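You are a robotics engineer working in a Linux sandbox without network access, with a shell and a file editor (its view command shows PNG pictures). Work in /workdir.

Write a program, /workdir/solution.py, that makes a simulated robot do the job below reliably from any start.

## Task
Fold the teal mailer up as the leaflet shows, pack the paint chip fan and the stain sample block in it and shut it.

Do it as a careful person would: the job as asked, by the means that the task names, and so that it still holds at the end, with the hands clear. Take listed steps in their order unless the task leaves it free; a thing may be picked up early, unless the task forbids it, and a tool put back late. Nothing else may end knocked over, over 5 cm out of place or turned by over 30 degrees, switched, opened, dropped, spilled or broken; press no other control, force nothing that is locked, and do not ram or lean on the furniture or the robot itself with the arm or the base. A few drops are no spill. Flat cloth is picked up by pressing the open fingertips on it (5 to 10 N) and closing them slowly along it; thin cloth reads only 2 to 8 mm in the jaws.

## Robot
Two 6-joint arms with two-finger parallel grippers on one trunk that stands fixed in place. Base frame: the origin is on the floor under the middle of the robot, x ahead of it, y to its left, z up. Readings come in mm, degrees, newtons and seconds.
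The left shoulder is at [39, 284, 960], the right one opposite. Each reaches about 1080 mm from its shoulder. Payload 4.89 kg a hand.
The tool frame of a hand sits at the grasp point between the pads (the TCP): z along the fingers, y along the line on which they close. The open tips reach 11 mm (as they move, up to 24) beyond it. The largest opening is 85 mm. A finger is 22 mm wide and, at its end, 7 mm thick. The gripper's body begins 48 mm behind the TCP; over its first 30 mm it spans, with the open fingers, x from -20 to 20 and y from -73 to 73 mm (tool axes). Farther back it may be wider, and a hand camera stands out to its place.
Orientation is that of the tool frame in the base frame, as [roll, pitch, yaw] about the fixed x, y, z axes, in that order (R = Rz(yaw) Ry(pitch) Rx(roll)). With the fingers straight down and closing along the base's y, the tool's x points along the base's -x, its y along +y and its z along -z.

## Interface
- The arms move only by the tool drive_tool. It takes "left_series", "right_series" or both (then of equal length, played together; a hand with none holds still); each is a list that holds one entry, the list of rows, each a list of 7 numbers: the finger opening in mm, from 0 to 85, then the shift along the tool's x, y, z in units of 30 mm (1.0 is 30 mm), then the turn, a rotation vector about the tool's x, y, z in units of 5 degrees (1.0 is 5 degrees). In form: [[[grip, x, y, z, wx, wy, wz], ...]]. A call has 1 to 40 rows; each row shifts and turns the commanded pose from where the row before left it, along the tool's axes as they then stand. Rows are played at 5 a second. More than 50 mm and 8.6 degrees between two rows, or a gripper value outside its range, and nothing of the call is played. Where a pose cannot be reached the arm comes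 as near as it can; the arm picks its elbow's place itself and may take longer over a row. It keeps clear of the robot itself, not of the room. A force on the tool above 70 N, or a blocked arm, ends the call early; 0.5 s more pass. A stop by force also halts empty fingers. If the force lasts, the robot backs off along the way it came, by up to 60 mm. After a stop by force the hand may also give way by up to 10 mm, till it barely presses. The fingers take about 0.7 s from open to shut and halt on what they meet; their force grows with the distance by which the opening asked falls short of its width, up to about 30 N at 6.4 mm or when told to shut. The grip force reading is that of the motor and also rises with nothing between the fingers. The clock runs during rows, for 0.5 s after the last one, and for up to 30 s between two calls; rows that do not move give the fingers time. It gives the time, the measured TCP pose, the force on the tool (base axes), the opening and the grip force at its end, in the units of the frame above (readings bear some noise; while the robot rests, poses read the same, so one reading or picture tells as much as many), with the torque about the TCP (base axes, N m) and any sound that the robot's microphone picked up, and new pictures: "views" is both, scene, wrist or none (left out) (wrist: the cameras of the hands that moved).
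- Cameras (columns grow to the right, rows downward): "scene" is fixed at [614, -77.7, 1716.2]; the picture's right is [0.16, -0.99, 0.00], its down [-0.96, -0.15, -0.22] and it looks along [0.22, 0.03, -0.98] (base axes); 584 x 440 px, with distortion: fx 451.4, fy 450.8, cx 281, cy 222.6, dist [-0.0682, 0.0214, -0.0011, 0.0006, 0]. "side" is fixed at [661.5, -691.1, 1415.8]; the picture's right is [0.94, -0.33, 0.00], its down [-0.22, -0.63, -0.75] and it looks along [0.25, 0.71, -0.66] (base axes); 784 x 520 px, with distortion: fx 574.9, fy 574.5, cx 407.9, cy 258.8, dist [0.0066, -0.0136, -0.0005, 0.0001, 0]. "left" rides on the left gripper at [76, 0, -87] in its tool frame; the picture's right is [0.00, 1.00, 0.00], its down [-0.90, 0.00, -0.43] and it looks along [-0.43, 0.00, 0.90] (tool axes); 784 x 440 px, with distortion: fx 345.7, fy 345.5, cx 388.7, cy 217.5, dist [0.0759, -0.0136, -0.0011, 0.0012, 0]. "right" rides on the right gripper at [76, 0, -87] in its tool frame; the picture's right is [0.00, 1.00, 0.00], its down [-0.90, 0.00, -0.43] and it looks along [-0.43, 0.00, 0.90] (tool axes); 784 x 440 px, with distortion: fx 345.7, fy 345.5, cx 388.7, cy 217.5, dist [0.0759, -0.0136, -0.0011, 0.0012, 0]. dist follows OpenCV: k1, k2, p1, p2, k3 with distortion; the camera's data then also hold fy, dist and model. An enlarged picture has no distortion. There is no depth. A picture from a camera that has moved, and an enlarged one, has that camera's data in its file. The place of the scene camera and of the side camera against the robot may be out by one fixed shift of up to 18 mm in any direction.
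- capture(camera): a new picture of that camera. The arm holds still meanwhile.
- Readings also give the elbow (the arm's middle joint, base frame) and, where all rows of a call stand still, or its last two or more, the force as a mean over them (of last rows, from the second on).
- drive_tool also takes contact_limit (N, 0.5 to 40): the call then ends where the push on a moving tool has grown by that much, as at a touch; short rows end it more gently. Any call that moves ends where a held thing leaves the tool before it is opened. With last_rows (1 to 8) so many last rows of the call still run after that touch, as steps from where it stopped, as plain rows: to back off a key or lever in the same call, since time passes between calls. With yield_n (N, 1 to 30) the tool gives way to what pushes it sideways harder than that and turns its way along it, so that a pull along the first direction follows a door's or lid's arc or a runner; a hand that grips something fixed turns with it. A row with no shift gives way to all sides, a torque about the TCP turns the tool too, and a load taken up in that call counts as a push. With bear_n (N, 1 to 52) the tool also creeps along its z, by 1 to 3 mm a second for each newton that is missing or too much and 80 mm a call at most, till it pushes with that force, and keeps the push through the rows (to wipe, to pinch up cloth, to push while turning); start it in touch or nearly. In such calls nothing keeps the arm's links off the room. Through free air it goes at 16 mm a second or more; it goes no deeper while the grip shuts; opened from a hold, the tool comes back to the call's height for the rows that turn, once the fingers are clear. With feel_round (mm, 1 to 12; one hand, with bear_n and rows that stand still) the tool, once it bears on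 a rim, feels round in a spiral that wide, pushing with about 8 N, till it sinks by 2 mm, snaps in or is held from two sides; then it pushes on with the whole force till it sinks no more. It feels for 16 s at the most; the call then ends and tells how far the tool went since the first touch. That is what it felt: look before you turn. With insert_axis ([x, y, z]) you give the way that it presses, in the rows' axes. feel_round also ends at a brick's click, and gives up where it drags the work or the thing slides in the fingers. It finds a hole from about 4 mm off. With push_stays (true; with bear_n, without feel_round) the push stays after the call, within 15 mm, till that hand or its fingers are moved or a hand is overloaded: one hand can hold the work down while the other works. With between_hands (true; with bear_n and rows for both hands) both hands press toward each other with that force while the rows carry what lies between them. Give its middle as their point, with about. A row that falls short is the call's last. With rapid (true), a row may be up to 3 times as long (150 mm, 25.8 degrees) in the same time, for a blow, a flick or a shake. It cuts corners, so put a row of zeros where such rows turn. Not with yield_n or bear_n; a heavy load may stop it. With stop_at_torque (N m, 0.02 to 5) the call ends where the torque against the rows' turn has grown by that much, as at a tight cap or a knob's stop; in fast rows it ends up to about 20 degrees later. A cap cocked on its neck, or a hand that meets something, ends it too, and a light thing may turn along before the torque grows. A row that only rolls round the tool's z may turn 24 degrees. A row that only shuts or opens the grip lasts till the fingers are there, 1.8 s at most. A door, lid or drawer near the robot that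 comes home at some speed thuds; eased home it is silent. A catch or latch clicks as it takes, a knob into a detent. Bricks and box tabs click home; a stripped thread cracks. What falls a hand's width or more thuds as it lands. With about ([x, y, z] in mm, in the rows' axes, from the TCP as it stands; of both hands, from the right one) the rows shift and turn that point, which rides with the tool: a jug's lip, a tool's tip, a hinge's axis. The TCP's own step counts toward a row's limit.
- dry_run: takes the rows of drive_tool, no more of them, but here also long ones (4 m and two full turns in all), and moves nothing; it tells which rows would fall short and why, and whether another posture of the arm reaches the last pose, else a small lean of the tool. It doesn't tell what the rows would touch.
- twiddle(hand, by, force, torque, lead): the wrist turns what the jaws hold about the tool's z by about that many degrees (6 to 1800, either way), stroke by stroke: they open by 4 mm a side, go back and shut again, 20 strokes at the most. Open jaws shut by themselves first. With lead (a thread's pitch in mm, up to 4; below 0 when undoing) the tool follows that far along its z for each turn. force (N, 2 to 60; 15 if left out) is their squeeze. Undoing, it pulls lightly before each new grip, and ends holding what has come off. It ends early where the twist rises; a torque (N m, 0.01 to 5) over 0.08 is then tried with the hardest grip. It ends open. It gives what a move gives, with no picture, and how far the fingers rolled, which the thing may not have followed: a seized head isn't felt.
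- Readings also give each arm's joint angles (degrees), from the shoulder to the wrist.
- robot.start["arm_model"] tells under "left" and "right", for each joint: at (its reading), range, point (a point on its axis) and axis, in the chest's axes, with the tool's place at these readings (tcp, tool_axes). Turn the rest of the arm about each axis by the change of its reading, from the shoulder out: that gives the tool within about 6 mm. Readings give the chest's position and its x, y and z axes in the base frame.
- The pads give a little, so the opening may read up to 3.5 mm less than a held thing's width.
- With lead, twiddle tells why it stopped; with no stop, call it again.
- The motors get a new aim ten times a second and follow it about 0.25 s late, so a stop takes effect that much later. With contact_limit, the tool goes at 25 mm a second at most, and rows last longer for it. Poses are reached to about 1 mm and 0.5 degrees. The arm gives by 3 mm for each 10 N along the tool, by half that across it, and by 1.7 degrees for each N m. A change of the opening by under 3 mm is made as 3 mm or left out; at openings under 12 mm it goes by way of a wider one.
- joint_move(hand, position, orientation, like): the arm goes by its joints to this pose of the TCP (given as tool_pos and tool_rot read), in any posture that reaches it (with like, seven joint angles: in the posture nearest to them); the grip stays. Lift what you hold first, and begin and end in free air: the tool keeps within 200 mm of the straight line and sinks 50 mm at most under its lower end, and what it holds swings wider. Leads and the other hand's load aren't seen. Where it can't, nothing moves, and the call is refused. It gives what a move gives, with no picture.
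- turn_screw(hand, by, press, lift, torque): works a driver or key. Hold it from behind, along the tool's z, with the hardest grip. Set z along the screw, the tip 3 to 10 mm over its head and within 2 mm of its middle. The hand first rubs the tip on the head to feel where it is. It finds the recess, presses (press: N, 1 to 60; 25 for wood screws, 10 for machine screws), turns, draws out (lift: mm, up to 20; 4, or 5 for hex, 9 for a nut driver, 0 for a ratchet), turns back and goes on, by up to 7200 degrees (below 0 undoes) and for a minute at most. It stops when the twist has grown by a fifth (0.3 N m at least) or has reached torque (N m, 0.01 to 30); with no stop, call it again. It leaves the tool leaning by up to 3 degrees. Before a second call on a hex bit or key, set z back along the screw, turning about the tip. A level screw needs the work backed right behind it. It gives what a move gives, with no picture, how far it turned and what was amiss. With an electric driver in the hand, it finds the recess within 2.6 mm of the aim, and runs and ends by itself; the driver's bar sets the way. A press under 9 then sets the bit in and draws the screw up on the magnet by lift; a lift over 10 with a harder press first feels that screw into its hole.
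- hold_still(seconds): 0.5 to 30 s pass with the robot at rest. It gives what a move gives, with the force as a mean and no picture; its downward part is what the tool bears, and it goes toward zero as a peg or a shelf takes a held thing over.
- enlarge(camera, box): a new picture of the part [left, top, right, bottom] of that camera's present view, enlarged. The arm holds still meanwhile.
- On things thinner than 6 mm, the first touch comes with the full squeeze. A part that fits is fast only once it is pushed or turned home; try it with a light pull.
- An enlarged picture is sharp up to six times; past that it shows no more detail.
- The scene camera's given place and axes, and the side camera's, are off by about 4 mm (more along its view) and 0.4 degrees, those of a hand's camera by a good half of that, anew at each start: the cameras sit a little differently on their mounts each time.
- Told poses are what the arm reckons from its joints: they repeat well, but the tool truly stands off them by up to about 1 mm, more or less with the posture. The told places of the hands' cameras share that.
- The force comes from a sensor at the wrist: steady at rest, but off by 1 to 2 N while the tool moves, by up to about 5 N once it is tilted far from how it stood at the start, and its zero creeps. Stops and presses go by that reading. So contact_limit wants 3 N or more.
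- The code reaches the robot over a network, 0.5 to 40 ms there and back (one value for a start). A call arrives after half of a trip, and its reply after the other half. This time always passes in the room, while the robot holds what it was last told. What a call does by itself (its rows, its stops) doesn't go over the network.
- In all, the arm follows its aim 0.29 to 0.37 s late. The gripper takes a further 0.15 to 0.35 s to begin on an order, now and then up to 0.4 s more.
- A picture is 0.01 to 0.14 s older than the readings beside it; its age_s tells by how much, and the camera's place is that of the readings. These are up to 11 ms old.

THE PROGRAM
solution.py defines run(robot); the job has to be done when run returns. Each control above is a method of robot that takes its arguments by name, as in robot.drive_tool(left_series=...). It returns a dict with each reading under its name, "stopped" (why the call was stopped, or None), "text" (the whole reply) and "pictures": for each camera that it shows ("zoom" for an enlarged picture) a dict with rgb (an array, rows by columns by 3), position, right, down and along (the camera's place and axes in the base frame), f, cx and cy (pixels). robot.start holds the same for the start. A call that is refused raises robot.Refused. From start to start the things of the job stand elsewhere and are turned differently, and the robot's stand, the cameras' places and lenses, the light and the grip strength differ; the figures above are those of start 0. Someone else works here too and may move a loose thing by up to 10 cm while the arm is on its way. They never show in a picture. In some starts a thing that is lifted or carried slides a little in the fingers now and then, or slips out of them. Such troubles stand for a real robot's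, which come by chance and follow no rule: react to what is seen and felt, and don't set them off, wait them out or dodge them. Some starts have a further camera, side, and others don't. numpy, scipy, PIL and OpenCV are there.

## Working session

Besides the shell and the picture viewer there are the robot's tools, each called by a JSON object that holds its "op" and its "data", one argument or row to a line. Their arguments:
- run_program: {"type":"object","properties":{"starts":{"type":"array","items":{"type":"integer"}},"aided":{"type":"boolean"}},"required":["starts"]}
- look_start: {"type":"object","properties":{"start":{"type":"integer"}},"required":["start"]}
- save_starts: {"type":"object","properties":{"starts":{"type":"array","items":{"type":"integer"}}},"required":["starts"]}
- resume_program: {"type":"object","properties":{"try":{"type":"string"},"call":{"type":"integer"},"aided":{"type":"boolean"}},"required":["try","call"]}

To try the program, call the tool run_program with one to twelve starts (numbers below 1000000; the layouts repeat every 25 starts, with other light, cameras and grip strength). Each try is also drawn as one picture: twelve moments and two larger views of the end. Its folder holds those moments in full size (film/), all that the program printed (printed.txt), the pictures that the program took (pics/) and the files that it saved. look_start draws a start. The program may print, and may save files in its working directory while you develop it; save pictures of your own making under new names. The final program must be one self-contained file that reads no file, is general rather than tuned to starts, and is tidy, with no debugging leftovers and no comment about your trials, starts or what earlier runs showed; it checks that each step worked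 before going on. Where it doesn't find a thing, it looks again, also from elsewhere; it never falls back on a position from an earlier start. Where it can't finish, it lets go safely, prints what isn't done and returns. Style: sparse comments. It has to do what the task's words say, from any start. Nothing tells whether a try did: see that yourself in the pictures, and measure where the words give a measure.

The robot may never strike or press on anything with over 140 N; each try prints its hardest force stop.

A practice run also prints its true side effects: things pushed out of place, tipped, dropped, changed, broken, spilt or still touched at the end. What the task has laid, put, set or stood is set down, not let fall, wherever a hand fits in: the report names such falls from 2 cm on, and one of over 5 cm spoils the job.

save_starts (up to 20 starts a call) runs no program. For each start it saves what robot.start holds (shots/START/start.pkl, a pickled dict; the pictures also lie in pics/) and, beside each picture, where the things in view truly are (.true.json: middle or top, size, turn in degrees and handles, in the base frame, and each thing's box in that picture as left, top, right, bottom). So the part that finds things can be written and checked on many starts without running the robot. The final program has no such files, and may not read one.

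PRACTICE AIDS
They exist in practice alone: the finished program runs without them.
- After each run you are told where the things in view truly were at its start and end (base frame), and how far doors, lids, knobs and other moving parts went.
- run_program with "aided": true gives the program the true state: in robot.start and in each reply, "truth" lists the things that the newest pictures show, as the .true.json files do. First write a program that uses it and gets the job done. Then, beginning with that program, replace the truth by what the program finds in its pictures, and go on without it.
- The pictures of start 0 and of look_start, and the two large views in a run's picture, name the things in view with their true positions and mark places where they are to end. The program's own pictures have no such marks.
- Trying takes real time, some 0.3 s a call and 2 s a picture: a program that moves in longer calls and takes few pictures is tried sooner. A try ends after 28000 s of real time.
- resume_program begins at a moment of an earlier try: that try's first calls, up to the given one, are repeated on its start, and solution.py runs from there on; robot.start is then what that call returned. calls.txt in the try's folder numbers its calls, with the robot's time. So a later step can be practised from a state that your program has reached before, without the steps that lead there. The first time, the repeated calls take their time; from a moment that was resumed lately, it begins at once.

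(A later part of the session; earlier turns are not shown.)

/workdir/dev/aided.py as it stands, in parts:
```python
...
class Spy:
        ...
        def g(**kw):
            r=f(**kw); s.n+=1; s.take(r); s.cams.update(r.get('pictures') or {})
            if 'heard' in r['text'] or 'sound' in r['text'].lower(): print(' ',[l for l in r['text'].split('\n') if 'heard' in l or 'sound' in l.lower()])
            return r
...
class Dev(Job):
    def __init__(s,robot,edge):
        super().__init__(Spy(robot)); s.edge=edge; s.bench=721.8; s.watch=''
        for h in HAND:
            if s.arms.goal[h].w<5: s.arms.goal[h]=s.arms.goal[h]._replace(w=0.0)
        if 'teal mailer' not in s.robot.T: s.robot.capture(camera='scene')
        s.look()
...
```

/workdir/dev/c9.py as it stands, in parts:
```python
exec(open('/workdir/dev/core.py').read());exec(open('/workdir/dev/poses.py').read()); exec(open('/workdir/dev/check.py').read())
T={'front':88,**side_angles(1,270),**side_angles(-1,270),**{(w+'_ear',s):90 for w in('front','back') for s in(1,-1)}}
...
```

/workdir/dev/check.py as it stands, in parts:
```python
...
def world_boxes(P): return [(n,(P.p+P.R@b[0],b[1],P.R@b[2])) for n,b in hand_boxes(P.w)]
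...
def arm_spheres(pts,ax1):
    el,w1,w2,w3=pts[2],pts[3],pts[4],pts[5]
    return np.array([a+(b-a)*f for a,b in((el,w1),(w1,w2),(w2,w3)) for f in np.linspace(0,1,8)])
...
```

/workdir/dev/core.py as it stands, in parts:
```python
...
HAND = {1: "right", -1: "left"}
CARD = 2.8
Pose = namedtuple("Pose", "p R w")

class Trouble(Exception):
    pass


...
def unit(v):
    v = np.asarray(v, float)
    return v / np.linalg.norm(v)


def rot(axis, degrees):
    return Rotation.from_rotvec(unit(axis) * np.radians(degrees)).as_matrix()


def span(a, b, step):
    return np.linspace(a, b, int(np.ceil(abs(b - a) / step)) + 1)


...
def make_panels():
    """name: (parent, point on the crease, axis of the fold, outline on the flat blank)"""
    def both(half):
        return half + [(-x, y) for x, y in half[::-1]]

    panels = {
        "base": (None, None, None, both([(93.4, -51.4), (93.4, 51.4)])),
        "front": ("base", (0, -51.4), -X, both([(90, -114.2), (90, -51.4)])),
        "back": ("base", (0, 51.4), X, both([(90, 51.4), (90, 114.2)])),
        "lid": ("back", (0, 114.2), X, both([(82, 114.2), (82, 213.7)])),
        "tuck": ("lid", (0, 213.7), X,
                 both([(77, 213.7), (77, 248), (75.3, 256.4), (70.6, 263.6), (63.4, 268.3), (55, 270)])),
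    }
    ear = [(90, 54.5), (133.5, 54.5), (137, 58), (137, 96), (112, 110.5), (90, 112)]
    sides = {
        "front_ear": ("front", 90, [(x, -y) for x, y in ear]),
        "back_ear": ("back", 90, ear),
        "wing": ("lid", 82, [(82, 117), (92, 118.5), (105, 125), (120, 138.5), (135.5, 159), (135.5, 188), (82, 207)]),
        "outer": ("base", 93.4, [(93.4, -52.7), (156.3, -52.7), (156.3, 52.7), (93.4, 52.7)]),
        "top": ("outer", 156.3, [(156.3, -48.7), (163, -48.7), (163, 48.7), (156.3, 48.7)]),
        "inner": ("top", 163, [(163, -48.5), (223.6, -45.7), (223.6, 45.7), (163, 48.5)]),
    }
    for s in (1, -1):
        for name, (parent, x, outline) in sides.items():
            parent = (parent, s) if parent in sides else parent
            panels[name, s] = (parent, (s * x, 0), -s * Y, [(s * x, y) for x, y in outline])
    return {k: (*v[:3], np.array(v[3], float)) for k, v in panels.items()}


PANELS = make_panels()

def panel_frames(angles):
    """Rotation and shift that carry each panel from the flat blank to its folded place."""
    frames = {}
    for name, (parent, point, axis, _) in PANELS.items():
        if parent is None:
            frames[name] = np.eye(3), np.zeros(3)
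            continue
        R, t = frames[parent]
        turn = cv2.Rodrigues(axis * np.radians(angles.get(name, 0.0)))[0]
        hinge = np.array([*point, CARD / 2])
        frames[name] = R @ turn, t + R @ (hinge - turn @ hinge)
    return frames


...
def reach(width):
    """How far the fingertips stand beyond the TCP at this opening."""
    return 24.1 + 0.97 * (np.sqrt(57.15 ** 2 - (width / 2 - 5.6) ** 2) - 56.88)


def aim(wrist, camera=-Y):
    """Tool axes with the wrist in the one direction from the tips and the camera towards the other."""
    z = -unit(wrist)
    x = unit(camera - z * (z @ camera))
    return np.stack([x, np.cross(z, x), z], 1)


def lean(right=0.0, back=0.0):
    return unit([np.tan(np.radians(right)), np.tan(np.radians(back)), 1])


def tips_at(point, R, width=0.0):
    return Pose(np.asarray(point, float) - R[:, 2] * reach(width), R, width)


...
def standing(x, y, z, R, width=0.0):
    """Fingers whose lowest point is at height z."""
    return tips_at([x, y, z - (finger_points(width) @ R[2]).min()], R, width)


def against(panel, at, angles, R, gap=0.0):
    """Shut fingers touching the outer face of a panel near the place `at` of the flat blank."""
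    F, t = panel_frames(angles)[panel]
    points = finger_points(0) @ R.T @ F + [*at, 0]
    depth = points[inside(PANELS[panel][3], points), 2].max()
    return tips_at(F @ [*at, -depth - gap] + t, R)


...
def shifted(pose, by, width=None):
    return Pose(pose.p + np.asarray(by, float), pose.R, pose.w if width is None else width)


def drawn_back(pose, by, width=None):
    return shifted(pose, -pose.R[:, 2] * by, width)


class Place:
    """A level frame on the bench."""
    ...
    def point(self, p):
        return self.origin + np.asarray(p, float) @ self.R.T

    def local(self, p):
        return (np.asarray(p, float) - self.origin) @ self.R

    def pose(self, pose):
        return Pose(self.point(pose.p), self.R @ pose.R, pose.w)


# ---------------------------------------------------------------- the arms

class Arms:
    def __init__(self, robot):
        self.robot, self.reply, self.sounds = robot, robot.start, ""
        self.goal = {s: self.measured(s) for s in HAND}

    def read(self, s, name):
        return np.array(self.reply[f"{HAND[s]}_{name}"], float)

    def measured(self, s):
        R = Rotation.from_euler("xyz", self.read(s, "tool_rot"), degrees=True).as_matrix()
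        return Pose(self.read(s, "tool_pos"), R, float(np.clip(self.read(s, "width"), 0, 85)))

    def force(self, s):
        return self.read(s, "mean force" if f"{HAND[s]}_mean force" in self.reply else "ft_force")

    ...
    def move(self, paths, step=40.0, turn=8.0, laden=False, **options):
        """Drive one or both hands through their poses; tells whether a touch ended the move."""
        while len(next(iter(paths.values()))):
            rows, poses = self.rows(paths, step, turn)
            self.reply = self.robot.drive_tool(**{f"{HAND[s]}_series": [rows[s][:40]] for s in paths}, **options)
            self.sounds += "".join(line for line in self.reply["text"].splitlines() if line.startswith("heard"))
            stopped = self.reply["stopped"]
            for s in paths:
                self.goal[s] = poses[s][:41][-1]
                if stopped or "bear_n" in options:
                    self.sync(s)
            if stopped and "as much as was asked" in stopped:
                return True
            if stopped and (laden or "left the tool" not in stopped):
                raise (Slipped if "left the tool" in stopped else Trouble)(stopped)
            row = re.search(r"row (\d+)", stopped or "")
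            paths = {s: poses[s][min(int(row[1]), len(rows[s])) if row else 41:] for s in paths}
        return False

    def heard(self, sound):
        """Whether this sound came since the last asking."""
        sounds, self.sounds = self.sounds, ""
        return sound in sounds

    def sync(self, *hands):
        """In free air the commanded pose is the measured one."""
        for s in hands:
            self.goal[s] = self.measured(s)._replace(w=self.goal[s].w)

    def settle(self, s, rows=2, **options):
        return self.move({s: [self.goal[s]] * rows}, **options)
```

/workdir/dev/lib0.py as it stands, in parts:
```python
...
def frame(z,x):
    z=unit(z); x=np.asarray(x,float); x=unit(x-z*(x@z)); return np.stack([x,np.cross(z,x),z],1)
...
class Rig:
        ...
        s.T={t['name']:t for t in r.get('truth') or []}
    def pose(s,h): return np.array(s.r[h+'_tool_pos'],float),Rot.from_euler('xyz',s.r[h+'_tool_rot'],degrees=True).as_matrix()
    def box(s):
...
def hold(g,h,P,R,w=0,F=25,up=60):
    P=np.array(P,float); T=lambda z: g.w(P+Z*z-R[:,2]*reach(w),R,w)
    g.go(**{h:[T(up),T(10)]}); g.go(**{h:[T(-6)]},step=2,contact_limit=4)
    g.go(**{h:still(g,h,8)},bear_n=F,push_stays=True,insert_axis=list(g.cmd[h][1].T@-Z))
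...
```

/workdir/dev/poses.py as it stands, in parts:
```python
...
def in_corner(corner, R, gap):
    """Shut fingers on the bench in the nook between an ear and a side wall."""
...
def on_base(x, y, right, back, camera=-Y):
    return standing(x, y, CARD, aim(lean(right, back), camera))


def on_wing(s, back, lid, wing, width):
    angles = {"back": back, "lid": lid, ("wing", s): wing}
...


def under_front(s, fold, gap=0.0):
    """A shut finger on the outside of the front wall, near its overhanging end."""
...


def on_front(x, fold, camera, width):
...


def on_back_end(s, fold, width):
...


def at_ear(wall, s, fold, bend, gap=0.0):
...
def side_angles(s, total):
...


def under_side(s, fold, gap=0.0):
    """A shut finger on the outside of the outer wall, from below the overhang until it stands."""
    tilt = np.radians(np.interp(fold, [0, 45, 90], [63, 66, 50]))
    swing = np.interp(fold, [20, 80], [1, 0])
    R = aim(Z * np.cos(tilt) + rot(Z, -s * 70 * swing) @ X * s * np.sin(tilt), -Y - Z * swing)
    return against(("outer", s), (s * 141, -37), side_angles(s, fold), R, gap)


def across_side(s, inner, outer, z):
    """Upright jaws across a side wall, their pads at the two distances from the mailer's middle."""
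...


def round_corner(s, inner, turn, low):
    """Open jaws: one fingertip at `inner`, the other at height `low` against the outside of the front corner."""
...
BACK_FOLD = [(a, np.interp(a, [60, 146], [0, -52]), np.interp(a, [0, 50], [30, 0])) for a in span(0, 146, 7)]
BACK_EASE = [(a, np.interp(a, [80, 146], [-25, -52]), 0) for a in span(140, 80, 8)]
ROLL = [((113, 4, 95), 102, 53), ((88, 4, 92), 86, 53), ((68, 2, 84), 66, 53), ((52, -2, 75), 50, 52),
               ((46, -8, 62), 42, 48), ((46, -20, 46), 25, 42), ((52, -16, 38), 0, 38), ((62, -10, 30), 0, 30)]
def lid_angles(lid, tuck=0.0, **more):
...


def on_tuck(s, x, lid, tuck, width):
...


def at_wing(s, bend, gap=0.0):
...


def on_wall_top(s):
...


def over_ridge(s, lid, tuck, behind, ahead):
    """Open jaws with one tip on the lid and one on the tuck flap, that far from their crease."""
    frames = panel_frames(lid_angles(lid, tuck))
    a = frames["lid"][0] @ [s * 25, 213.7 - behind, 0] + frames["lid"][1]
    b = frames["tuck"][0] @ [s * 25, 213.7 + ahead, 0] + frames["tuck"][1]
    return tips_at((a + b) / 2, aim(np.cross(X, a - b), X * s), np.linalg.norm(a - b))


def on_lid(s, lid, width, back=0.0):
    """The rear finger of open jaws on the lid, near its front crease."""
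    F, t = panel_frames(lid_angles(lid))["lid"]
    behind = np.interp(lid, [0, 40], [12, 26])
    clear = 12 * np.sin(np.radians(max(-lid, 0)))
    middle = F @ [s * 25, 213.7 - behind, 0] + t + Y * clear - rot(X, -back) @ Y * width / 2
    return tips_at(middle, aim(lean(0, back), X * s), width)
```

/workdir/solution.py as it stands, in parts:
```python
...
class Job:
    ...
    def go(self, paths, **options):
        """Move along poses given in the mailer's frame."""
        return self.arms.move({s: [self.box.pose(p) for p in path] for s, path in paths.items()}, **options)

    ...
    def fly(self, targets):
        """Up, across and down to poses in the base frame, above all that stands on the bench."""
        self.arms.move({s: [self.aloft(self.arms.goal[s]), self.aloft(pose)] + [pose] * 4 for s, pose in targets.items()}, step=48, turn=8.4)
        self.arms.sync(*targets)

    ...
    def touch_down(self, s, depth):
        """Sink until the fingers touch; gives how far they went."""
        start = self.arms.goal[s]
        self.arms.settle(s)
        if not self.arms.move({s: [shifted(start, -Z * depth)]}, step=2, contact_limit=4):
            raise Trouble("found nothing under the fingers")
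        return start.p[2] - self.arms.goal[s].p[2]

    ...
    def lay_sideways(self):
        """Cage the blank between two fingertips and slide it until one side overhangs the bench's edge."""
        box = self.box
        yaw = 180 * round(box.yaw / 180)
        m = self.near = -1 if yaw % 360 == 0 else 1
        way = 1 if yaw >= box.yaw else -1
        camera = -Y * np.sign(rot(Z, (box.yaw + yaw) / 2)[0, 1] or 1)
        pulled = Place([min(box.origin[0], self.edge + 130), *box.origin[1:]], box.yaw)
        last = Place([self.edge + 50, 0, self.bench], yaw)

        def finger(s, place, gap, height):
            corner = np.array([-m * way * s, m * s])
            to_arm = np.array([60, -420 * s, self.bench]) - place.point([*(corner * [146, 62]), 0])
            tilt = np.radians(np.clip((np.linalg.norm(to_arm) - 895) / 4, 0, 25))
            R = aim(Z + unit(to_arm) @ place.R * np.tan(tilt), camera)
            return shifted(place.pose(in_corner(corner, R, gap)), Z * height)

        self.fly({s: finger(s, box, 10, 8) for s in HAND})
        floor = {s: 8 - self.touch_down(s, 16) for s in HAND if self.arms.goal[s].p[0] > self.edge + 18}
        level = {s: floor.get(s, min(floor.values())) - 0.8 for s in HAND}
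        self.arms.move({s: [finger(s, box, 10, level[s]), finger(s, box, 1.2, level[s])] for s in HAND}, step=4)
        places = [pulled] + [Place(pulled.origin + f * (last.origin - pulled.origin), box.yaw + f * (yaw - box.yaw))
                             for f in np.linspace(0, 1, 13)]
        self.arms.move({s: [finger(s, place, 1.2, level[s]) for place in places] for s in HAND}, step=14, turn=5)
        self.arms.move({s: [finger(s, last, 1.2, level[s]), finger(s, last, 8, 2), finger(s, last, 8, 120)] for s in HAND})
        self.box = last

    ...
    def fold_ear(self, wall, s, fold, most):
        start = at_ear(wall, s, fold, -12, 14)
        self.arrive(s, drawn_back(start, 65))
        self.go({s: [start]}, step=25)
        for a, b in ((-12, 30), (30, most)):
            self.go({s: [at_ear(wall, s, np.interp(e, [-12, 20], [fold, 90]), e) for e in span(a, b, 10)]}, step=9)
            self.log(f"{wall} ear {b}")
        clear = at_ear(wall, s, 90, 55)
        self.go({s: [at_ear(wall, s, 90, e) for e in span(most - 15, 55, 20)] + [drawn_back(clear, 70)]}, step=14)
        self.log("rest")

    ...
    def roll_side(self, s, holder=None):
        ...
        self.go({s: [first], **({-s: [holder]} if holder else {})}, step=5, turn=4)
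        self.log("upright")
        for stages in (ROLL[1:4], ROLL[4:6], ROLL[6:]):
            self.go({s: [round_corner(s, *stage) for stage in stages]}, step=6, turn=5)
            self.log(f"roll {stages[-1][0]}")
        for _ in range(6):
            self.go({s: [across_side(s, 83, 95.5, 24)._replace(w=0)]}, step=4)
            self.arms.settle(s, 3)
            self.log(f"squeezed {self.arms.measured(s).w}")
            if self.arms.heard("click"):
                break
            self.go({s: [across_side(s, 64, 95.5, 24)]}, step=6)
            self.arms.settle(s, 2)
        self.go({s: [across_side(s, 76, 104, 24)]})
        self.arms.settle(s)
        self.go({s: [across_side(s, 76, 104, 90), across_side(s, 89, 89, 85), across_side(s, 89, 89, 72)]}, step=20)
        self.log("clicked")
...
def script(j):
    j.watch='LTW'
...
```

```bash
cd /workdir; cp dev/job.py dev/job_old.py; python3 - <<'E'
s=open('dev/core.py').read()
s=s.replace('''def tips_at(point''','''HOME = aim(Z, -X)


def bearing(R):
    """The tool's lean from upright, as a rotation vector, and its twist from HOME."""
    axis = np.cross(-Z, R[:, 2])
    swing = axis / np.sinc(np.arccos(np.clip(-R[2, 2], -1, 1)) / np.pi)
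    camera = Rotation.from_rotvec(-swing).apply(R[:, 0])
    return np.array([*swing, np.arctan2(-camera[1], -camera[0])])


def between(a, b, share):
    """A pose on the way from a to b that never winds the wrist past its limit."""
    *swing, twist = (1 - share) * bearing(a.R) + share * bearing(b.R)
    R = Rotation.from_rotvec(swing).as_matrix() @ rot(Z, np.degrees(twist)) @ HOME
    return Pose(a.p + share * (b.p - a.p), R, a.w + share * (b.w - a.w))


def to_arm(s, point):
    """The level way from a point to the axis about which this arm swings."""
    return np.array([60 - point[0], -420 * s - point[1], 0])


def reaching(s, point):
    """The direction of the wrist: upright, or leaning home where that is out of reach."""
    way = to_arm(s, point)
    return Z + unit(way) * np.tan(np.radians(np.clip((np.linalg.norm(way) - 890) / 4, 0, 28)))


def tips_at(point''')
s=s.replace('''        return Pose(self.point(pose.p), self.R @ pose.R, pose.w)
''','''        return Pose(self.point(pose.p), self.R @ pose.R, pose.w)

    def turn_to(self, other):
        return (other.yaw - self.yaw + 180) % 360 - 180

    def way_to(self, other, steps=12):
        return [Place(self.origin + f * (other.origin - self.origin), self.yaw + f * self.turn_to(other))
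                for f in np.linspace(0, 1, steps + 1)]

    def near(self, other, shift, turn):
        return np.linalg.norm((other.origin - self.origin)[:2]) < shift and abs(self.turn_to(other)) < turn
''')
s=s.replace('''def panel_frames(''','''def rim(outline, spacing):
    """Points along an outline and the directions of its edges there."""
    points, directions = [], []
    for a, b in zip(outline, np.roll(outline, -1, 0)):
        count = int(np.linalg.norm(b - a) / spacing) + 1
        points += [[*(a + (b - a) * (k + 0.5) / count), 0] for k in range(count)]
        directions += [[*unit(b - a), 0]] * count
    return np.array(points), np.array(directions)


RIMS = {name: rim(panel[3], 7) for name, panel in PANELS.items()}


def panel_frames(''')
s=s.replace('''class Trouble(Exception)''','''Good = namedtuple("Good", "name hand length width")
FAN, BLOCK = Good("paint chip fan", -1, 125, 42), Good("stain sample block", 1, 110, 50)
GOOD_HEIGHT = 18


class Trouble(Exception)''')
open('dev/core.py','w').write(s)

s=open('dev/poses.py').read()
a=s.index('def over_ridge(');b=s.index('def on_lid(')
s=s[:a]+'''def behind_lid(s, lid, gap=0.0):
    R = aim(lean(s * 40, np.interp(lid, [-10, 60], [12, 0])), -Y)
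    return against("lid", (s * 25, 192), lid_angles(lid), R, gap)


def over_ridge(s, lid, tuck, width=36):
    """Open jaws with one tip on the lid and one on the tuck flap."""
    behind, bend = np.interp(tuck, [57, 116], [13, 32]), np.radians(tuck)
    ahead = np.sqrt(width ** 2 - (behind * np.sin(bend)) ** 2) - behind * np.cos(bend)
    frames = panel_frames(lid_angles(lid, tuck))
    a = frames["lid"][0] @ [s * 25, 213.7 - behind, 0] + frames["lid"][1]
    b = frames["tuck"][0] @ [s * 25, 213.7 + ahead, 0] + frames["tuck"][1]
    return tips_at((a + b) / 2, aim(np.cross(X, a - b), X * s), width + 2)


def on_lid(s, lid, width, back):
    """The rear finger of open jaws on the lid, near its front crease."""
    F, t = panel_frames(lid_angles(lid))["lid"]
    middle = F @ [s * 25, 186, 0] + t - rot(X, -back) @ Y * width / 2
    return tips_at(middle, aim(lean(0, back), X * s), width)


def on_good(good, place, height):
    """Jaws across a thing that lies in this place, in its own frame."""
    wrist = reaching(good.hand, place.origin) @ place.R
    wrist[1] = np.clip(wrist[1], -0.14, 0.14)
    R = aim(wrist, X * (1 if place.R[0, 0] < 0 else -1))
    return standing(0, 0, height, R, good.width)


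def viewpoint(s, target):
    """A hand whose camera sees the target from that hand's side, above the fingers."""
    eye = np.array([min(target[0] - 30, 730), target[1] * 0.7 - s * 320, target[2] + 385])
    R = aim(eye - target - Z * 35, Z) @ rot(Y, 15)
    return Pose(eye - R @ [76, 0, -87], R, 85.0)
'''
open('dev/poses.py','w').write(s)
E
cat > dev/job.py <<'E'


# ---------------------------------------------------------------- the job

class Job:
    def __init__(self, robot):
        self.robot, self.arms, self.eyes = robot, Arms(robot), Eyes(robot)
        self.bench = self.edge = self.box = self.near = None
        self.angles, self.goods, self.locked, self.step = {}, {}, set(), "find the mailer"

    # ------------------------------------------------------------ moving about

    def go(self, paths, **options):
        """Move along poses given in the mailer's frame."""
        return self.arms.move({s: [self.box.pose(p) for p in path] for s, path in paths.items()}, **options)

    def grip(self, s, width):
        self.arms.move({s: [self.arms.goal[s]._replace(w=width)] * 3})
        return self.arms.measured(s).w

    def pinch(self, s, least=1.5, most=5.5):
        if not least < self.grip(s, 0) < most:
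            raise Trouble(f"the {HAND[s]} hand missed its hold")

    def aloft(self, s, pose):
        way = to_arm(s, pose.p - pose.R[:, 2] * 260)
        return shifted(pose, Z * max(self.bench + 275 - pose.p[2], 0) + unit(way) * max(np.linalg.norm(way) - 850, 0))

    def fly(self, targets):
        """Up, across and down to poses in the base frame, above all that stands on the bench."""
        paths = {}
        for s, pose in targets.items():
            up, over = self.aloft(s, self.arms.goal[s]), self.aloft(s, pose)
            paths[s] = [between(up, over, share) for share in np.linspace(0, 1, 5)] + [pose] * 4
        self.arms.move(paths, step=48, turn=8.4)
        self.arms.sync(*targets)

    def arrive(self, s, pose):
        self.fly({s: self.box.pose(pose)})

    def park(self, *hands):
        self.fly({s: viewpoint(s, self.box.origin) for s in hands})

    def touch_down(self, s, depth, force=4):
        """Sink until the fingers touch; gives how far they went."""
        start = self.arms.goal[s]
        if not self.arms.move({s: [shifted(start, -Z * depth)]}, step=2, contact_limit=force):
            raise Trouble("found nothing under the fingers")
        return start.p[2] - self.arms.goal[s].p[2]

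    def hold_down(self, s, pose, force=38):
        self.arrive(s, shifted(pose, Z * 9))
        self.touch_down(s, 17)
        held = self.arms.goal[s]
        self.arms.settle(s, 8, bear_n=force, push_stays=True,
                         insert_axis=[float(x) for x in held.R.T @ unit(0.15 * unit(to_arm(s, held.p)) - Z)])

    def let_up(self, s):
        held = shifted(self.arms.goal[s], Z * 26)
        self.arms.move({s: [held, drawn_back(held, 110)]}, step=20)

    def let_go(self):
        """Open what is pinched and draw both hands back the way they point."""
        for s in HAND:
            if self.arms.goal[s].p[2] < self.bench + 240:
                self.arms.sync(s)
                width = self.arms.measured(s).w
                if width > 1.5:
                    self.grip(s, min(width + 22, 85))
                self.arms.move({s: [drawn_back(self.arms.goal[s], 90)]}, step=15)
        self.park(*HAND)

    def attempt(self, step, action, done, tries=3):
        """Repeat an action, with a new look each time, until its result is seen."""
        self.step, failure = step, "it did not stay as it should"
        for _ in range(tries):
            try:
                action()
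            except Trouble as error:
                failure = error
                self.log(f"trouble {error}")
                self.let_go()
            self.look()
            if done():
                return
        raise Trouble(failure)

    def folded(self, least, *panels):
        return all(self.angles.get(panel, 0) > least for panel in panels)

    # ------------------------------------------------------------ making room

    def sideways(self):
        return Place([self.edge + 50, 0, self.bench], 180 * round(self.box.yaw / 180))

    def lid_away(self):
        return Place([self.edge + 16, 0, self.bench], -90)

    def way_sideways(self):
        pulled = Place([min(self.box.origin[0], self.edge + 130), *self.box.origin[1:]], self.box.yaw)
        return self.box.way_to(pulled, 4) + pulled.way_to(self.sideways())

    def room(self, good, place):
        """How far a thing in this place stays from all that the blank will sweep over."""
        blank = np.vstack([points for points, _ in RIMS.values()])
        tray = blank[blank[:, 1] < 114]
        swept = np.vstack([p.point(blank) for p in self.way_sideways()]
                          + [p.point(tray) for p in self.sideways().way_to(self.lid_away())])
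        beyond = np.abs(place.local(swept)[:, :2]) - [good.length / 2, good.width / 2]
        return np.linalg.norm(np.maximum(beyond, 0), axis=1).min()

    def make_room(self, good):
        place = self.goods[good]
        spots = [Place([self.edge + x, -good.hand * y, self.bench], 0) for x in range(130, 291, 40)
                 for y in range(330, int(max(430, abs(place.origin[1]))) + 1, 20)]
        spot = max(spots, key=lambda p: min(self.room(good, p), 45) - np.linalg.norm(p.origin - place.origin) / 100)
        grasp = self.pick(good, 4)
        spot = Place(spot.origin, 180 * round(self.goods[good].yaw / 180))
        route = [shifted(p.pose(grasp), Z * 14) for p in self.goods[good].way_to(spot, 4)]
        self.arms.move({good.hand: route + route[-1:] * 2}, step=20, turn=6, laden=True)
        self.arms.move({good.hand: [shifted(spot.pose(grasp), -Z * 3)]}, step=3, contact_limit=4)
        self.grip(good.hand, good.width + 16)
        self.goods[good] = spot

    def pick(self, good, height):
        """Take a thing by its long sides; gives the grasp in its own frame."""
        s = good.hand
        for _ in range(4):
            place = self.goods[good]
            self.fly({s: drawn_back(place.pose(on_good(good, place, height)), 125, 85)})
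            self.goods[good] = self.look_closely(good)
            if place.near(self.goods[good], 25, 15):
                break
        place = self.goods[good]
        grasp = on_good(good, place, height)
        ready = place.pose(grasp)._replace(w=good.width + 22)
        self.arms.move({s: [drawn_back(ready, 32)] * 3}, step=25)
        if self.arms.move({s: [ready]}, step=5, contact_limit=6):
            raise Trouble(f"the fingers landed on something beside the {good.name}")
        self.pinch(s, good.width - 4, good.width + 3)
        return grasp._replace(w=0)

    def lay_sideways(self):
        """Cage the blank between two fingertips and slide it until one side overhangs the bench's edge."""
        places = self.way_sideways()
        first, last = places[0], places[-1]
        m = self.near = -1 if last.yaw % 360 == 0 else 1
        way = 1 if first.turn_to(last) >= 0 else -1
        camera = -Y * np.sign(places[10].R[0, 1] or 1)

        def finger(s, place, gap, height):
            corner = np.array([-m * way * s, m * s])
            R = aim(reaching(s, place.point([*(corner * [146, 62]), 0])) @ place.R, camera)
            return shifted(place.pose(in_corner(corner, R, gap)), Z * height)

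        self.fly({s: finger(s, first, 10, 9) for s in HAND})
        floor = {s: 9 - self.touch_down(s, 18) for s in HAND if self.arms.goal[s].p[0] > self.edge + 18}
        level = {s: floor.get(s, min(floor.values())) - 0.8 for s in HAND}
        self.log(f"floor {floor}")
        self.arms.move({s: [finger(s, first, 10, level[s]), finger(s, first, 1.2, level[s])] for s in HAND}, step=4)
        self.arms.move({s: [finger(s, place, 1.2, level[s]) for place in places] for s in HAND}, step=14, turn=5)
        self.arms.move({s: [finger(s, last, 1.2, level[s]), finger(s, last, 8, 2), finger(s, last, 8, 120)] for s in HAND})
        self.box = last

    # ------------------------------------------------------------ the tray

    def fold_back(self):
        m = self.near
        self.hold_down(-m, on_base(0, -12, 0, -40))
        self.arrive(m, shifted(on_wing(m, 0, 0, 50, 60), [m * 80, 40, 70]))
        self.go({m: [shifted(on_wing(m, 0, 0, 40, 60), [m * 55, 30, 6]), on_wing(m, *BACK_FOLD[0], 60)]}, step=20)
        self.pinch(m)
        self.go({m: [on_wing(m, *angles, 0) for angles in BACK_FOLD]}, step=10, turn=6)
        self.log("back")
        self.go({m: [on_wing(m, *angles, 0) for angles in BACK_EASE]}, step=10, turn=6)
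        self.grip(m, 36)
        self.go({m: [drawn_back(on_wing(m, *BACK_EASE[-1], 36), 75)]}, step=20)
        self.let_up(-m)
        self.angles.update(back=62, lid=-20)

    def fold_front(self):
        m = self.near
        self.hold_down(m, on_base(0, 18, 0, 4))
        self.arrive(-m, drawn_back(under_front(m, -8, 3), 45))
        self.go({-m: [under_front(m, fold) for fold in span(-8, 134, 6)]}, step=10, turn=6)
        self.log("front")
        self.go({-m: [under_front(m, fold) for fold in span(125, 60, 12)] + [drawn_back(under_front(m, 55), 50)]}, step=14)
        self.park(-m)
        self.let_up(m)
        self.angles.update(front=64)

    def turn_lid_away(self):
        s, m = -self.near, self.near
        grasp = on_front(m * 30, 78, X * m, 50)
        self.arrive(s, drawn_back(grasp, 45))
        self.go({s: [grasp]}, step=15)
        self.pinch(s)
        upright = on_front(m * 30, 88, X * m, 0)
        self.arms.move({s: [place.pose(upright) for place in self.box.way_to(self.lid_away())]}, step=15, turn=6, laden=True)
        self.box = self.lid_away()
        self.grip(s, 36)

    def fold_ear(self, wall, s, fold, most):
        start = at_ear(wall, s, fold, -12, 14)
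        self.arrive(s, drawn_back(start, 65))
        self.go({s: [start]}, step=25)
        self.go({s: [at_ear(wall, s, np.interp(bend, [-12, 20], [fold, 90]), bend) for bend in span(-12, most, 10)]}, step=9)
        self.log(f"{wall} ear")
        self.go({s: [at_ear(wall, s, 90, bend) for bend in span(most - 15, 55, 20)]
                 + [drawn_back(at_ear(wall, s, 90, 55), 70)]}, step=14)
        self.angles[wall + "_ear", s] = most / 2

    def crease_side(self, s):
        """Turn both ears in and raise the outer wall once, so that it no longer lies flat."""
        self.hold_down(-s, on_base(-s * 10, 8, -s * 3, -4))
        walls_held = self.folded(70, ("outer", -s))
        for wall in ("front", "back"):
            if not self.folded(45, (wall + "_ear", s)):
                self.fold_ear(wall, s, *((85, 172) if walls_held else (75, 140)))
        self.arrive(s, drawn_back(under_side(s, -6, 3), 50))
        self.go({s: [under_side(s, fold) for fold in span(-6, 92, 6)]}, step=9, turn=5)
        self.log("outer")
        self.go({s: [under_side(s, fold) for fold in span(80, 32, 12)] + [drawn_back(under_side(s, 28), 60)]}, step=15)
        self.park(s)
        self.let_up(-s)
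        self.angles["outer", s] = 41

    def take_side(self, s):
        self.arrive(s, across_side(s, 72, 108, 80))
        self.go({s: [across_side(s, 72, 108, 27)]}, step=15)
        self.pinch(s, 7, 12)

    def roll_side(self, s):
        """Roll the side wall over the ears while the other hand keeps the tray and its back wall in place."""
        first, holder = round_corner(s, *ROLL[0]), {}
        if self.folded(70, ("outer", -s)):
            self.take_side(-s)
        else:
            entry = on_back_end(-s, self.angles["back"], 45)
            self.arrive(-s, drawn_back(entry, 90))
            self.go({-s: [entry]}, step=15)
            self.pinch(-s)
            holder = {-s: [on_back_end(-s, 90, 0)]}
        approach = [shifted(first, [s * x, -32, z]) for x, z in ((135, -38), (95, -34), (40, -10), (3, 0))]
        self.arrive(s, approach[0])
        self.go({s: approach[1:]}, step=10)
        self.go({s: [first], **holder}, step=5, turn=4)
        self.go({s: [round_corner(s, *stage) for stage in ROLL[1:]]}, step=6, turn=5)
        self.log("rolled")
        self.angles.update({**side_angles(s, 270), ("front_ear", s): 90, ("back_ear", s): 90, "front": 86, "back": 88})
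        self.lock_side(s)
        self.grip(-s, 32)
        self.arms.move({-s: [drawn_back(self.arms.goal[-s], 80)]}, step=20)

    def lock_side(self, s):
        """Squeeze the double wall shut and press on its top until the tab clicks into the base."""
        self.arms.heard("click")
        for _ in range(4):
            self.go({s: [across_side(s, 83, 95.5, 24)._replace(w=0)] * 4}, step=4)
            self.log(f"squeezed {self.arms.measured(s).w}")
            if self.arms.heard("click"):
                self.locked.add(s)
                break
            self.go({s: [across_side(s, 64, 95.5, 24)] * 3}, step=6)
        self.go({s: [across_side(s, 76, 104, 24)] * 3})
        self.go({s: [across_side(s, 76, 104, 90), across_side(s, 89, 89, 85)] + [across_side(s, 89, 89, 73)] * 3}, step=20)
        self.touch_down(s, 15, 15)
        self.log("pressed")
        if self.arms.heard("click"):
            self.locked.add(s)
        self.park(s)

    def relock_side(self, s):
        self.take_side(-s)
        self.arrive(s, across_side(s, 60, 104, 80))
        self.go({s: [across_side(s, 60, 104, 24)]}, step=15)
        self.lock_side(s)
        self.grip(-s, 32)

    # ------------------------------------------------------------ packing and shutting

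    def packing_place(self):
        return Place([min(self.edge + 100, 730), 0, self.bench], -90)

    def slide_tray(self):
        self.take_side(-1)
        grasp = across_side(-1, 85.3, 94.8, 27)._replace(w=0)
        self.arms.move({-1: [self.packing_place().pose(grasp)]}, step=12, turn=4, laden=True)
        self.box = self.packing_place()
        self.grip(-1, 32)

    def pack(self, good, floor):
        """Carry a thing in over the side wall, clear of the lid, and set it on what lies at that height."""
        s = good.hand
        grasp = self.pick(good, 2.5)
        start = self.goods[good]
        yaw = self.box.yaw + 180 * round((start.yaw - self.box.yaw) / 180)

        def held(x, z):
            return Place(self.box.point([s * x, 0, z]), yaw).pose(grasp)

        route = [shifted(start.pose(grasp), Z * 25), held(240, 25), held(175, 78)] + [held(0, 78)] * 3
        self.arms.move({s: route}, step=20, turn=6, laden=True)
        self.arms.sync(s)
        lowest = max(floor - 3, 17)
        self.arms.move({s: [held(0, lowest + 16)] * 3}, step=12, laden=True)
        self.arms.move({s: [held(0, lowest)]}, step=2, contact_limit=4)
        self.log("placed")
        self.grip(s, good.width + 5)
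        self.arms.move({s: [held(0, 78)._replace(w=good.width + 5)]}, step=12)
        self.goods[good] = Place(self.box.point(Z * floor), yaw)

    def take_tuck(self, s):
        """Pinch the tuck flap from above and stand the lid upright."""
        upright = on_tuck(s, -s * 20, 0, 0, 70)
        slope = np.radians(self.angles["back"] + self.angles["lid"] - 90)
        grasp = shifted(upright, [0, -129 * np.sin(slope), 129 * (np.cos(slope) - 1)])
        self.arrive(s, shifted(grasp, Z * 45))
        self.go({s: [grasp, upright]}, step=15)
        self.pinch(s)
        self.angles["lid"] = -4

    def fold_wing(self, s):
        self.take_tuck(-s)
        start = at_wing(s, -12, 14)
        self.arrive(s, drawn_back(start, 65))
        self.go({s: [start]}, step=25)
        self.go({s: [at_wing(s, bend) for bend in span(-12, 172, 10)]}, step=9)
        self.log("wing")
        self.go({s: [at_wing(s, bend) for bend in span(157, 60, 20)] + [drawn_back(at_wing(s, 60), 70)]}, step=14)
        self.park(s)
        self.grip(-s, 50)
        self.angles["wing", s] = 88

    def fold_tuck(self):
        self.hold_down(-1, on_wall_top(-1), 22)
        self.take_tuck(1)
        self.go({1: [on_tuck(1, -20, -50 * share, 115 * share, 0) for share in span(0, 1, 0.08)]}, step=10, turn=6)
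        self.log("tuck")
        self.go({1: [on_tuck(1, -20, lid, 65 - lid, 0) for lid in span(-50, 5, 8)]}, step=10, turn=6)
        self.grip(1, 36)
        self.go({1: [drawn_back(on_tuck(1, -20, 5, 60, 36), 70)]}, step=20)
        self.park(1)
        self.let_up(-1)
        self.angles["tuck"] = 58

    def lower_lid(self):
        """Tip the lid forward, so that the wings go in between the side walls."""
        self.hold_down(-1, on_wall_top(-1), 22)
        start = behind_lid(1, self.angles["lid"] - 8, 10)
        self.arrive(1, drawn_back(start, 90))
        self.go({1: [start]}, step=25)
        self.go({1: [behind_lid(1, lid) for lid in span(self.angles["lid"], 67, 6)]}, step=9)
        self.log("lid")
        self.go({1: [behind_lid(1, lid) for lid in span(60, 20, 10)] + [drawn_back(behind_lid(1, 20), 60)]}, step=15)
        self.park(1)
        self.let_up(-1)
        self.angles["lid"] = 32

    def shut_lid(self):
        """Bend the tuck flap under between the jaws, lead it in behind the front wall and press the lid home."""
        self.hold_down(-1, on_wall_top(-1), 22)
        lid = min(self.angles["lid"], 46)
        self.arrive(1, drawn_back(over_ridge(1, lid, 57), 45))
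        self.go({1: [over_ridge(1, *angles) for angles in ((lid, 57), (46, 64), (46, 80), (47, 100), (48, 116))]}, step=6, turn=4)
        self.log("ridge")
        self.go({1: [over_ridge(1, 58, 116), over_ridge(1, 67, 110)]}, step=5, turn=4)
        self.log("entered")
        self.go({1: [on_lid(1, 67, 70, -20)] + [on_lid(1, lid, 70, -10) for lid in span(70, 82, 4)]
                 + [on_lid(1, 82, 70, 8)] * 3}, step=5, turn=5)
        self.touch_down(1, 20, 8)
        self.log("pressed")
        self.park(1)
        self.let_up(-1)
        self.angles.update(lid=90, tuck=90)

    def do(self, first=0):
        self.survey()
        steps = []
        for good in (FAN, BLOCK):
            if self.room(good, self.goods[good]) < 22:
                steps.append((f"move the {good.name} aside", lambda good=good: self.make_room(good), lambda good=good: self.room(good, self.goods[good]) > 12))
        steps += [("slide the blank to the edge", self.lay_sideways, lambda: self.box.near(self.sideways(), 8, 3)),
                  ("fold the back wall", self.fold_back, lambda: self.folded(45, "back")),
                  ("fold the front wall", self.fold_front, lambda: self.folded(45, "front")),
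                  ("turn the mailer", self.turn_lid_away, lambda: self.box.near(self.lid_away(), 9, 4))]
        for s in HAND:
            steps += [(f"crease {s}", lambda s=s: self.crease_side(s), lambda s=s: self.folded(45, ("front_ear", s), ("back_ear", s)) and self.folded(25, ("outer", s))),
                      (f"roll {s}", lambda s=s: self.roll_side(s), lambda s=s: self.folded(75, ("outer", s), ("inner", s)))]
        for s in HAND:
            steps += [(f"lock {s}", lambda s=s: s in self.locked or self.relock_side(s), lambda s=s: s in self.locked)]
        steps += [("slide tray", self.slide_tray, lambda: self.box.near(self.packing_place(), 15, 6))]
        for good, floor in ((FAN, CARD), (BLOCK, CARD + GOOD_HEIGHT)):
            steps += [(f"pack {good.name}", lambda good=good, floor=floor: self.pack(good, floor), lambda good=good: self.goods[good].near(self.box, 25, 181))]
        for s in HAND:
            steps += [(f"wing {s}", lambda s=s: self.fold_wing(s), lambda s=s: self.folded(78, ("wing", s)))]
        steps += [("tuck", self.fold_tuck, lambda: self.folded(42, "tuck")),
                  ("lower lid", self.lower_lid, lambda: self.folded(20, "lid")),
                  ("shut", self.shut_lid, lambda: self.folded(84, "lid"))]
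        for step in steps:
            self.attempt(*step, tries=self.tries)
E
cat > dev/fake.py <<'E'
"""offline: run the whole plan on a perfect robot, checking joints/reach/leaflet"""
import sys,json,glob
for f in('core','poses','check'): exec(open(f'/workdir/dev/{f}.py').read())
class Eyes:
    def __init__(s,r): pass
exec(open('/workdir/dev/job.py').read())
EDGES={**{k:570 for k in range(25)},**{k:620 for k in(0,1,3,6,10,16,17,23)},14:670}
class Robot:
    def __init__(s,k):
        st=pickle.load(open(f'/workdir/shots/{k}/start.pkl','rb'));s.start=st;s.log=[];s.t=0
        s.P={h:Pose(np.array(st[HAND[h]+'_tool_pos']),Rotation.from_euler('xyz',st[HAND[h]+'_tool_rot'],degrees=True).as_matrix(),85) for h in HAND}
    def drive_tool(s,**kw):
        ser={h:kw[HAND[h]+'_series'][0] for h in HAND if HAND[h]+'_series' in kw};n=len(next(iter(ser.values())));stop=None
        if 'contact_limit' in kw and kw['contact_limit']!=6: n=max(1,n//2);stop='as much as was asked'
        for i in range(n):
            for h,rows in ser.items():
                r=np.array(rows[i]);P=s.P[h];assert np.linalg.norm(r[1:4])*30<50 and np.linalg.norm(r[4:])*5<8.6 and 0<=r[0]<=85,r
                s.P[h]=Pose(P.p+P.R@r[1:4]*30,P.R@Rotation.from_rotvec(r[4:]*5,degrees=True).as_matrix(),r[0])
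            s.log.append((s.job.step,dict(s.P)))
        s.t+=.2*n+.5
        o={'stopped':stop,'text':'heard click'}
        for h,P in s.P.items(): o.update({HAND[h]+'_tool_pos':P.p,HAND[h]+'_tool_rot':Rotation.from_matrix(P.R).as_euler('xyz',degrees=True),HAND[h]+'_width':P.w})
        return o
class J(Job):
    tries=1
    def log(s,t):pass
    def pinch(s,h,*a):s.grip(h,0)
    def look(s):s.park(*HAND)
    def look_closely(s,g):return s.goods[g]
    def survey(s):
        T={t['name']:t for f in glob.glob(f'/workdir/shots/{s.k}/pics/*.true.json') for t in json.load(open(f))['things']};s.bench=721.8;s.edge=EDGES[s.k]
        pl=lambda n:Place([*T[n]['centre'][:2],s.bench],T[n]['yaw']);s.box=pl('teal mailer');s.goods={g:pl(g.name) for g in(FAN,BLOCK)};s.look()
        s.info=[round(s.room(g,s.goods[g])) for g in(FAN,BLOCK)]
    def make_room(s,g):
        super().make_room(g);s.info.append((g.name[0],*(s.goods[g].origin[:2]-[s.edge,0]).round().astype(int).tolist(),round(s.room(g,s.goods[g]))))
for k in map(int,sys.argv[1:]):
    r=Robot(k);j=J(r);r.job=j;j.k=k
    try:j.do()
    except Trouble as e:print('trouble',j.step,e)
    q={h:[r.start[HAND[h]+'_joint angles'][i] for i in range(6)] for h in HAND};q={h:[AM[HAND[h]]['at'][i] for i in(0,1,3,4,5,6)] for h in HAND};W={};last={};S={};low=[]
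    def put(n,v,lim):
        if v<lim:W[step,n]=min(W.get((step,n),1e9),v)
    for step,PP in r.log:
        for h,P in PP.items():
            if last.get(h) is P:continue
            last[h]=P;q[h],e,jp=ik(h,P,q[h]);a=q[h];L=HAND[h][0].upper();S[h]=np.vstack([arm_spheres(jp,None),P.p-P.R[:,2]*90,P.p-P.R[:,2]*150])
            for n,v in dict(j6=175-abs(a[5]),j5=min(a[4]-12,168-a[4]),j4=min(a[3]+66,273-a[3]),j3=min(a[2]-15,164-a[2]),j2=112-a[1]).items():put(L+n,v,4)
            put(L+'reach',-e,-1)
            c=np.vstack([b[0]+(CO*b[1])@b[2].T for n,b in world_boxes(P)]);al=np.vstack([S[h]+55*X,c]);al=al[al[:,2]<722+330]
            if len(al):put(L+'leaf',(j.edge+390+.35*np.minimum(al[:,2]-722,266)-al[:,0]).min(),0)
            if not step.startswith(('move','pack','slide the')):low+=[p-[j.edge,0,0] for p in c if p[2]<722+30 and p[0]>j.edge and abs(p[1])>235]
        if len(S)==2:put('arms',np.linalg.norm(S[1][:,None]-S[-1],axis=2).min()-100,10)
    print(k,f't{r.t:.0f}',j.info,'low',np.round(np.abs(low).max(0)) if low else'',', '.join(f'{s[:14]}:{n} {v:.0f}' for(s,n),v in W.items()))
E
time python3 dev/fake.py 23 14 5
```

```text
23 t579 [72, 90] low [142. 242. 751.] wing 1:Lj3 1
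14 t608 [18, 58, ('p', 250, 330, 48)] low [142. 242. 751.] wing 1:Lj3 -15
5 t633 [17, 0, ('p', 250, 430, 33), ('s', 210, -330, 54)] low [142. 242. 751.] crease 1:Rj4 -2, crease -1:Lj4 -2
real	0m12.972s
user	0m12.559s
sys	0m0.178s
```

```bash
cd /workdir; python3 - <<'E'
s=open('dev/job.py').read()
s=s.replace("Place([min(self.edge + 100, 730), 0, self.bench], -90)","Place([np.clip(700, self.edge + 48, self.edge + 100), 0, self.bench], -90)")
s=s.replace('''        grasp = shifted(upright, [0, -129 * np.sin(slope), 129 * (np.cos(slope) - 1)])
        self.arrive(s, shifted(grasp, Z * 45))''','''        grasp = tips_at([-s * 20, 51.4 - 135 * np.sin(slope), 64 + 129 * np.cos(slope)], aim(lean(0, -12), X * s), 76)
        self.arrive(s, shifted(grasp, Z * 45))''')
open('dev/job.py','w').write(s)
s=open('dev/poses.py').read()
s=s.replace("[0, 45, 90], [63, 66, 50]","[0, 45, 90], [61, 61, 50]")
open('dev/poses.py','w').write(s)
E
(python3 dev/fake.py $(seq 0 12) > /tmp/a &  python3 dev/fake.py $(seq 13 24) > /tmp/b; wait); cat /tmp/a /tmp/b | sed 's/low \[142. 242. 751.\]//'
```

```text
0 t605 [65, 0, ('s', 250, -370, 49)]  
1 t626 [12, 0, ('p', 290, 330, 78), ('s', 130, -350, 55)]  
2 t599 [43, 0, ('s', 210, -330, 104)]  
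3 t599 [248, 0, ('s', 130, -370, 50)]  
4 t586 [47, 33]  
5 t632 [17, 0, ('p', 250, 430, 33), ('s', 210, -330, 54)]  
6 t603 [5, 48, ('p', 170, 330, 45)]  
7 t581 [47, 73]  
8 t599 [5, 47, ('p', 170, 350, 48)]  
9 t608 [7, 78, ('p', 130, 350, 58)]  pack stain sam:Rleaf -28
10 t581 [40, 28]  
11 t583 [32, 79]  
12 t587 [84, 33]  
13 t587 [25, 99]  
14 t606 [18, 58, ('p', 250, 330, 48)]  
15 t581 [53, 53]  
16 t604 [59, 0, ('s', 130, -350, 55)]  
17 t598 [0, 39, ('p', 130, 350, 59)]  
18 t604 [78, 0, ('s', 170, -330, 91)]  
19 t580 [36, 40]  
20 t625 [0, 0, ('p', 250, 430, 53), ('s', 210, -330, 104)]  
21 t585 [75, 133]  
22 t592 [65, 36]  
23 t577 [72, 90]  
24 t586 [63, 85]  
```

```bash
cd /workdir
cat > dev/aided.py <<'E'


import pickle
np.set_printoptions(suppress=True,precision=1,linewidth=200)
SH={'front wall':'F','back wall':'B','lid':'L','tuck flap':'T','left lid wing':'lW','right lid wing':'rW','left front ear':'lFE','right front ear':'rFE','left back ear':'lBE','right back ear':'rBE','left outer wall':'lO','right outer wall':'rO','left wall top':'lT','right wall top':'rT','left inner wall':'lI','right inner wall':'rI'}
KEY={'F':'front','B':'back','L':'lid','T':'tuck',**{a+k:(n,s) for a,s in(('l',-1),('r',1)) for k,n in dict(W='wing',FE='front_ear',BE='back_ear',O='outer',T='top',I='inner').items()}}
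def say(t): open('log.txt','a').write(t+'\n')
class Spy:
    def __init__(s,robot): s.r=robot; s.start=robot.start; s.Refused=robot.Refused; s.n=0; s.T={}; s.take(robot.start); s.clock=0
    def take(s,r):
        if r.get('truth'): s.T={t['name']:t for t in r['truth']}
        s.clock=r.get('clock',getattr(s,'clock',0))
    def __getattr__(s,k):
        f=getattr(s.r,k)
        def g(**kw):
            r=f(**kw); s.n+=1; s.take(r)
            for l in r['text'].split('\n'):
                if l.startswith('heard'): say('  '+l)
            if r.get('stopped') and 'as much as' not in r['stopped']: say(f'  [{s.n}] '+r['stopped'][:70])
            return r
        return g
def true_box(T,bench=721.8):
    m=T['teal mailer']; yaw=m['yaw']; est=[(np.degrees(np.arctan2(t['axis'][1],t['axis'][0]))-yaw+45)%90-45 for n in('left outer wall','right outer wall','front wall','back wall') if (t:=T.get('teal mailer '+n))]
    return Place([*m['centre'][:2],bench],yaw+(np.mean(est) if est else 0))
def true_angles(T): return {KEY[SH[n[12:]]]:t['now'] for n,t in T.items() if 'now' in t}
def short(A): return ' '.join(f'{n}={A[k]:.0f}' for n,k in KEY.items() if k in A and abs(A[k])>3.5 and abs(A[k]-90)>2.5)
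class Logged:
    count=0
    def log(s,tag=""):
        o=f'[{s.robot.n} t{s.robot.clock:.0f}] {tag}'
        for h in HAND:
            f=s.arms.force(h)@s.box.R
            if s.arms.measured(h).p[2]<s.bench+230 and np.linalg.norm(f)>5: o+=f'|{HAND[h][0]}{f.round().astype(int)}'
        T=s.robot.T
        if 'teal mailer' in T:
            b=true_box(T); o+=f'|{s.box.local(b.origin)[:2].round().astype(int)} {s.box.turn_to(b):.0f} '+short(true_angles(T))
        say(o)
    def shoot(s,cams,tag):
        pics={};T={}
        for c in cams: pics[c]=s.robot.capture(camera=c)['pictures'][c]; T.update(s.robot.T)
        s.robot.T=T; s.count+=1
        pickle.dump(dict(step=s.step,tag=tag,pics=pics,T=T,angles=dict(s.angles),box=None if s.box is None else(s.box.origin,s.box.yaw),edge=s.edge,tools={h:tuple(s.arms.measured(h)) for h in HAND}),open(f'look_{s.count:02d}.pkl','wb'))
        return T
class Eyes:
    def __init__(s,r): pass
class Dev(Logged,Job):
    tries=1
    def survey(s):
        s.bench=721.8; T=dict(s.robot.T)
        s.fly({h:Pose(np.array([480.,-450*h,1000]),HOME,85.) for h in HAND}); T.update(s.shoot(['scene','left','right'],'first'))
        s.box=true_box(T); s.edge=EDGES[min(BLANKS,key=lambda k:np.hypot(*(s.box.origin[:2]-BLANKS[k])))]
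        s.goods={g:Place([*T[g.name]['centre'][:2],s.bench],T[g.name]['yaw']) for g in(FAN,BLOCK)}; s.look()
    def look(s):
        s.park(*HAND); T=s.shoot(['left','right'],'look'); s.log('== '+s.step); s.box=true_box(T); s.angles.update(true_angles(T))
        for g in(FAN,BLOCK):
            if g.name in T: s.goods[g]=Place([*T[g.name]['centre'][:2],s.bench],T[g.name]['yaw'])
    def look_closely(s,g):
        T=s.shoot([HAND[g.hand]],g.name)
        if g.name not in T: T=s.shoot(['scene'],g.name)
        p=Place([*T[g.name]['centre'][:2],s.bench],T[g.name]['yaw'])
        if not p.near(s.goods[g],8,181): say(f'  {g.name} moved {p.origin-s.goods[g].origin}')
        return Place(p.origin,p.yaw+180*round((s.goods[g].yaw-p.yaw)/180))
    def attempt(s,step,action,done,tries): super().attempt(step,action,done,3 if step.startswith(('pack','move','slide')) else 1)
def run(robot):
    j=Dev(Spy(robot))
    try: script(j); print('DONE')
    except Trouble as e: print('TROUBLE',j.step,str(e)[:200]); j.log('trouble')
EDGES={**{k:570 for k in range(25)},**{k:620 for k in(0,1,3,6,10,16,17,23)},14:670}
E
python3 - <<'E' >> dev/aided.py
import pickle
print('BLANKS=',{k:tuple(map(float,v[0][:2])) for k,v in pickle.load(open('/workdir/dev/poses.pkl','rb')).items()})
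E
cat > dev/mk.sh <<'E'
#!/bin/bash
# usage: mk.sh 'script body'
cd /workdir; cat dev/core.py dev/poses.py dev/job.py dev/aided.py > solution.py
printf 'def script(j):\n' >> solution.py; echo "$1" | sed 's/^/    /' >> solution.py; python3 -m py_compile solution.py
E
dev/mk.sh "j.do()"
```

```text
(no output)
```

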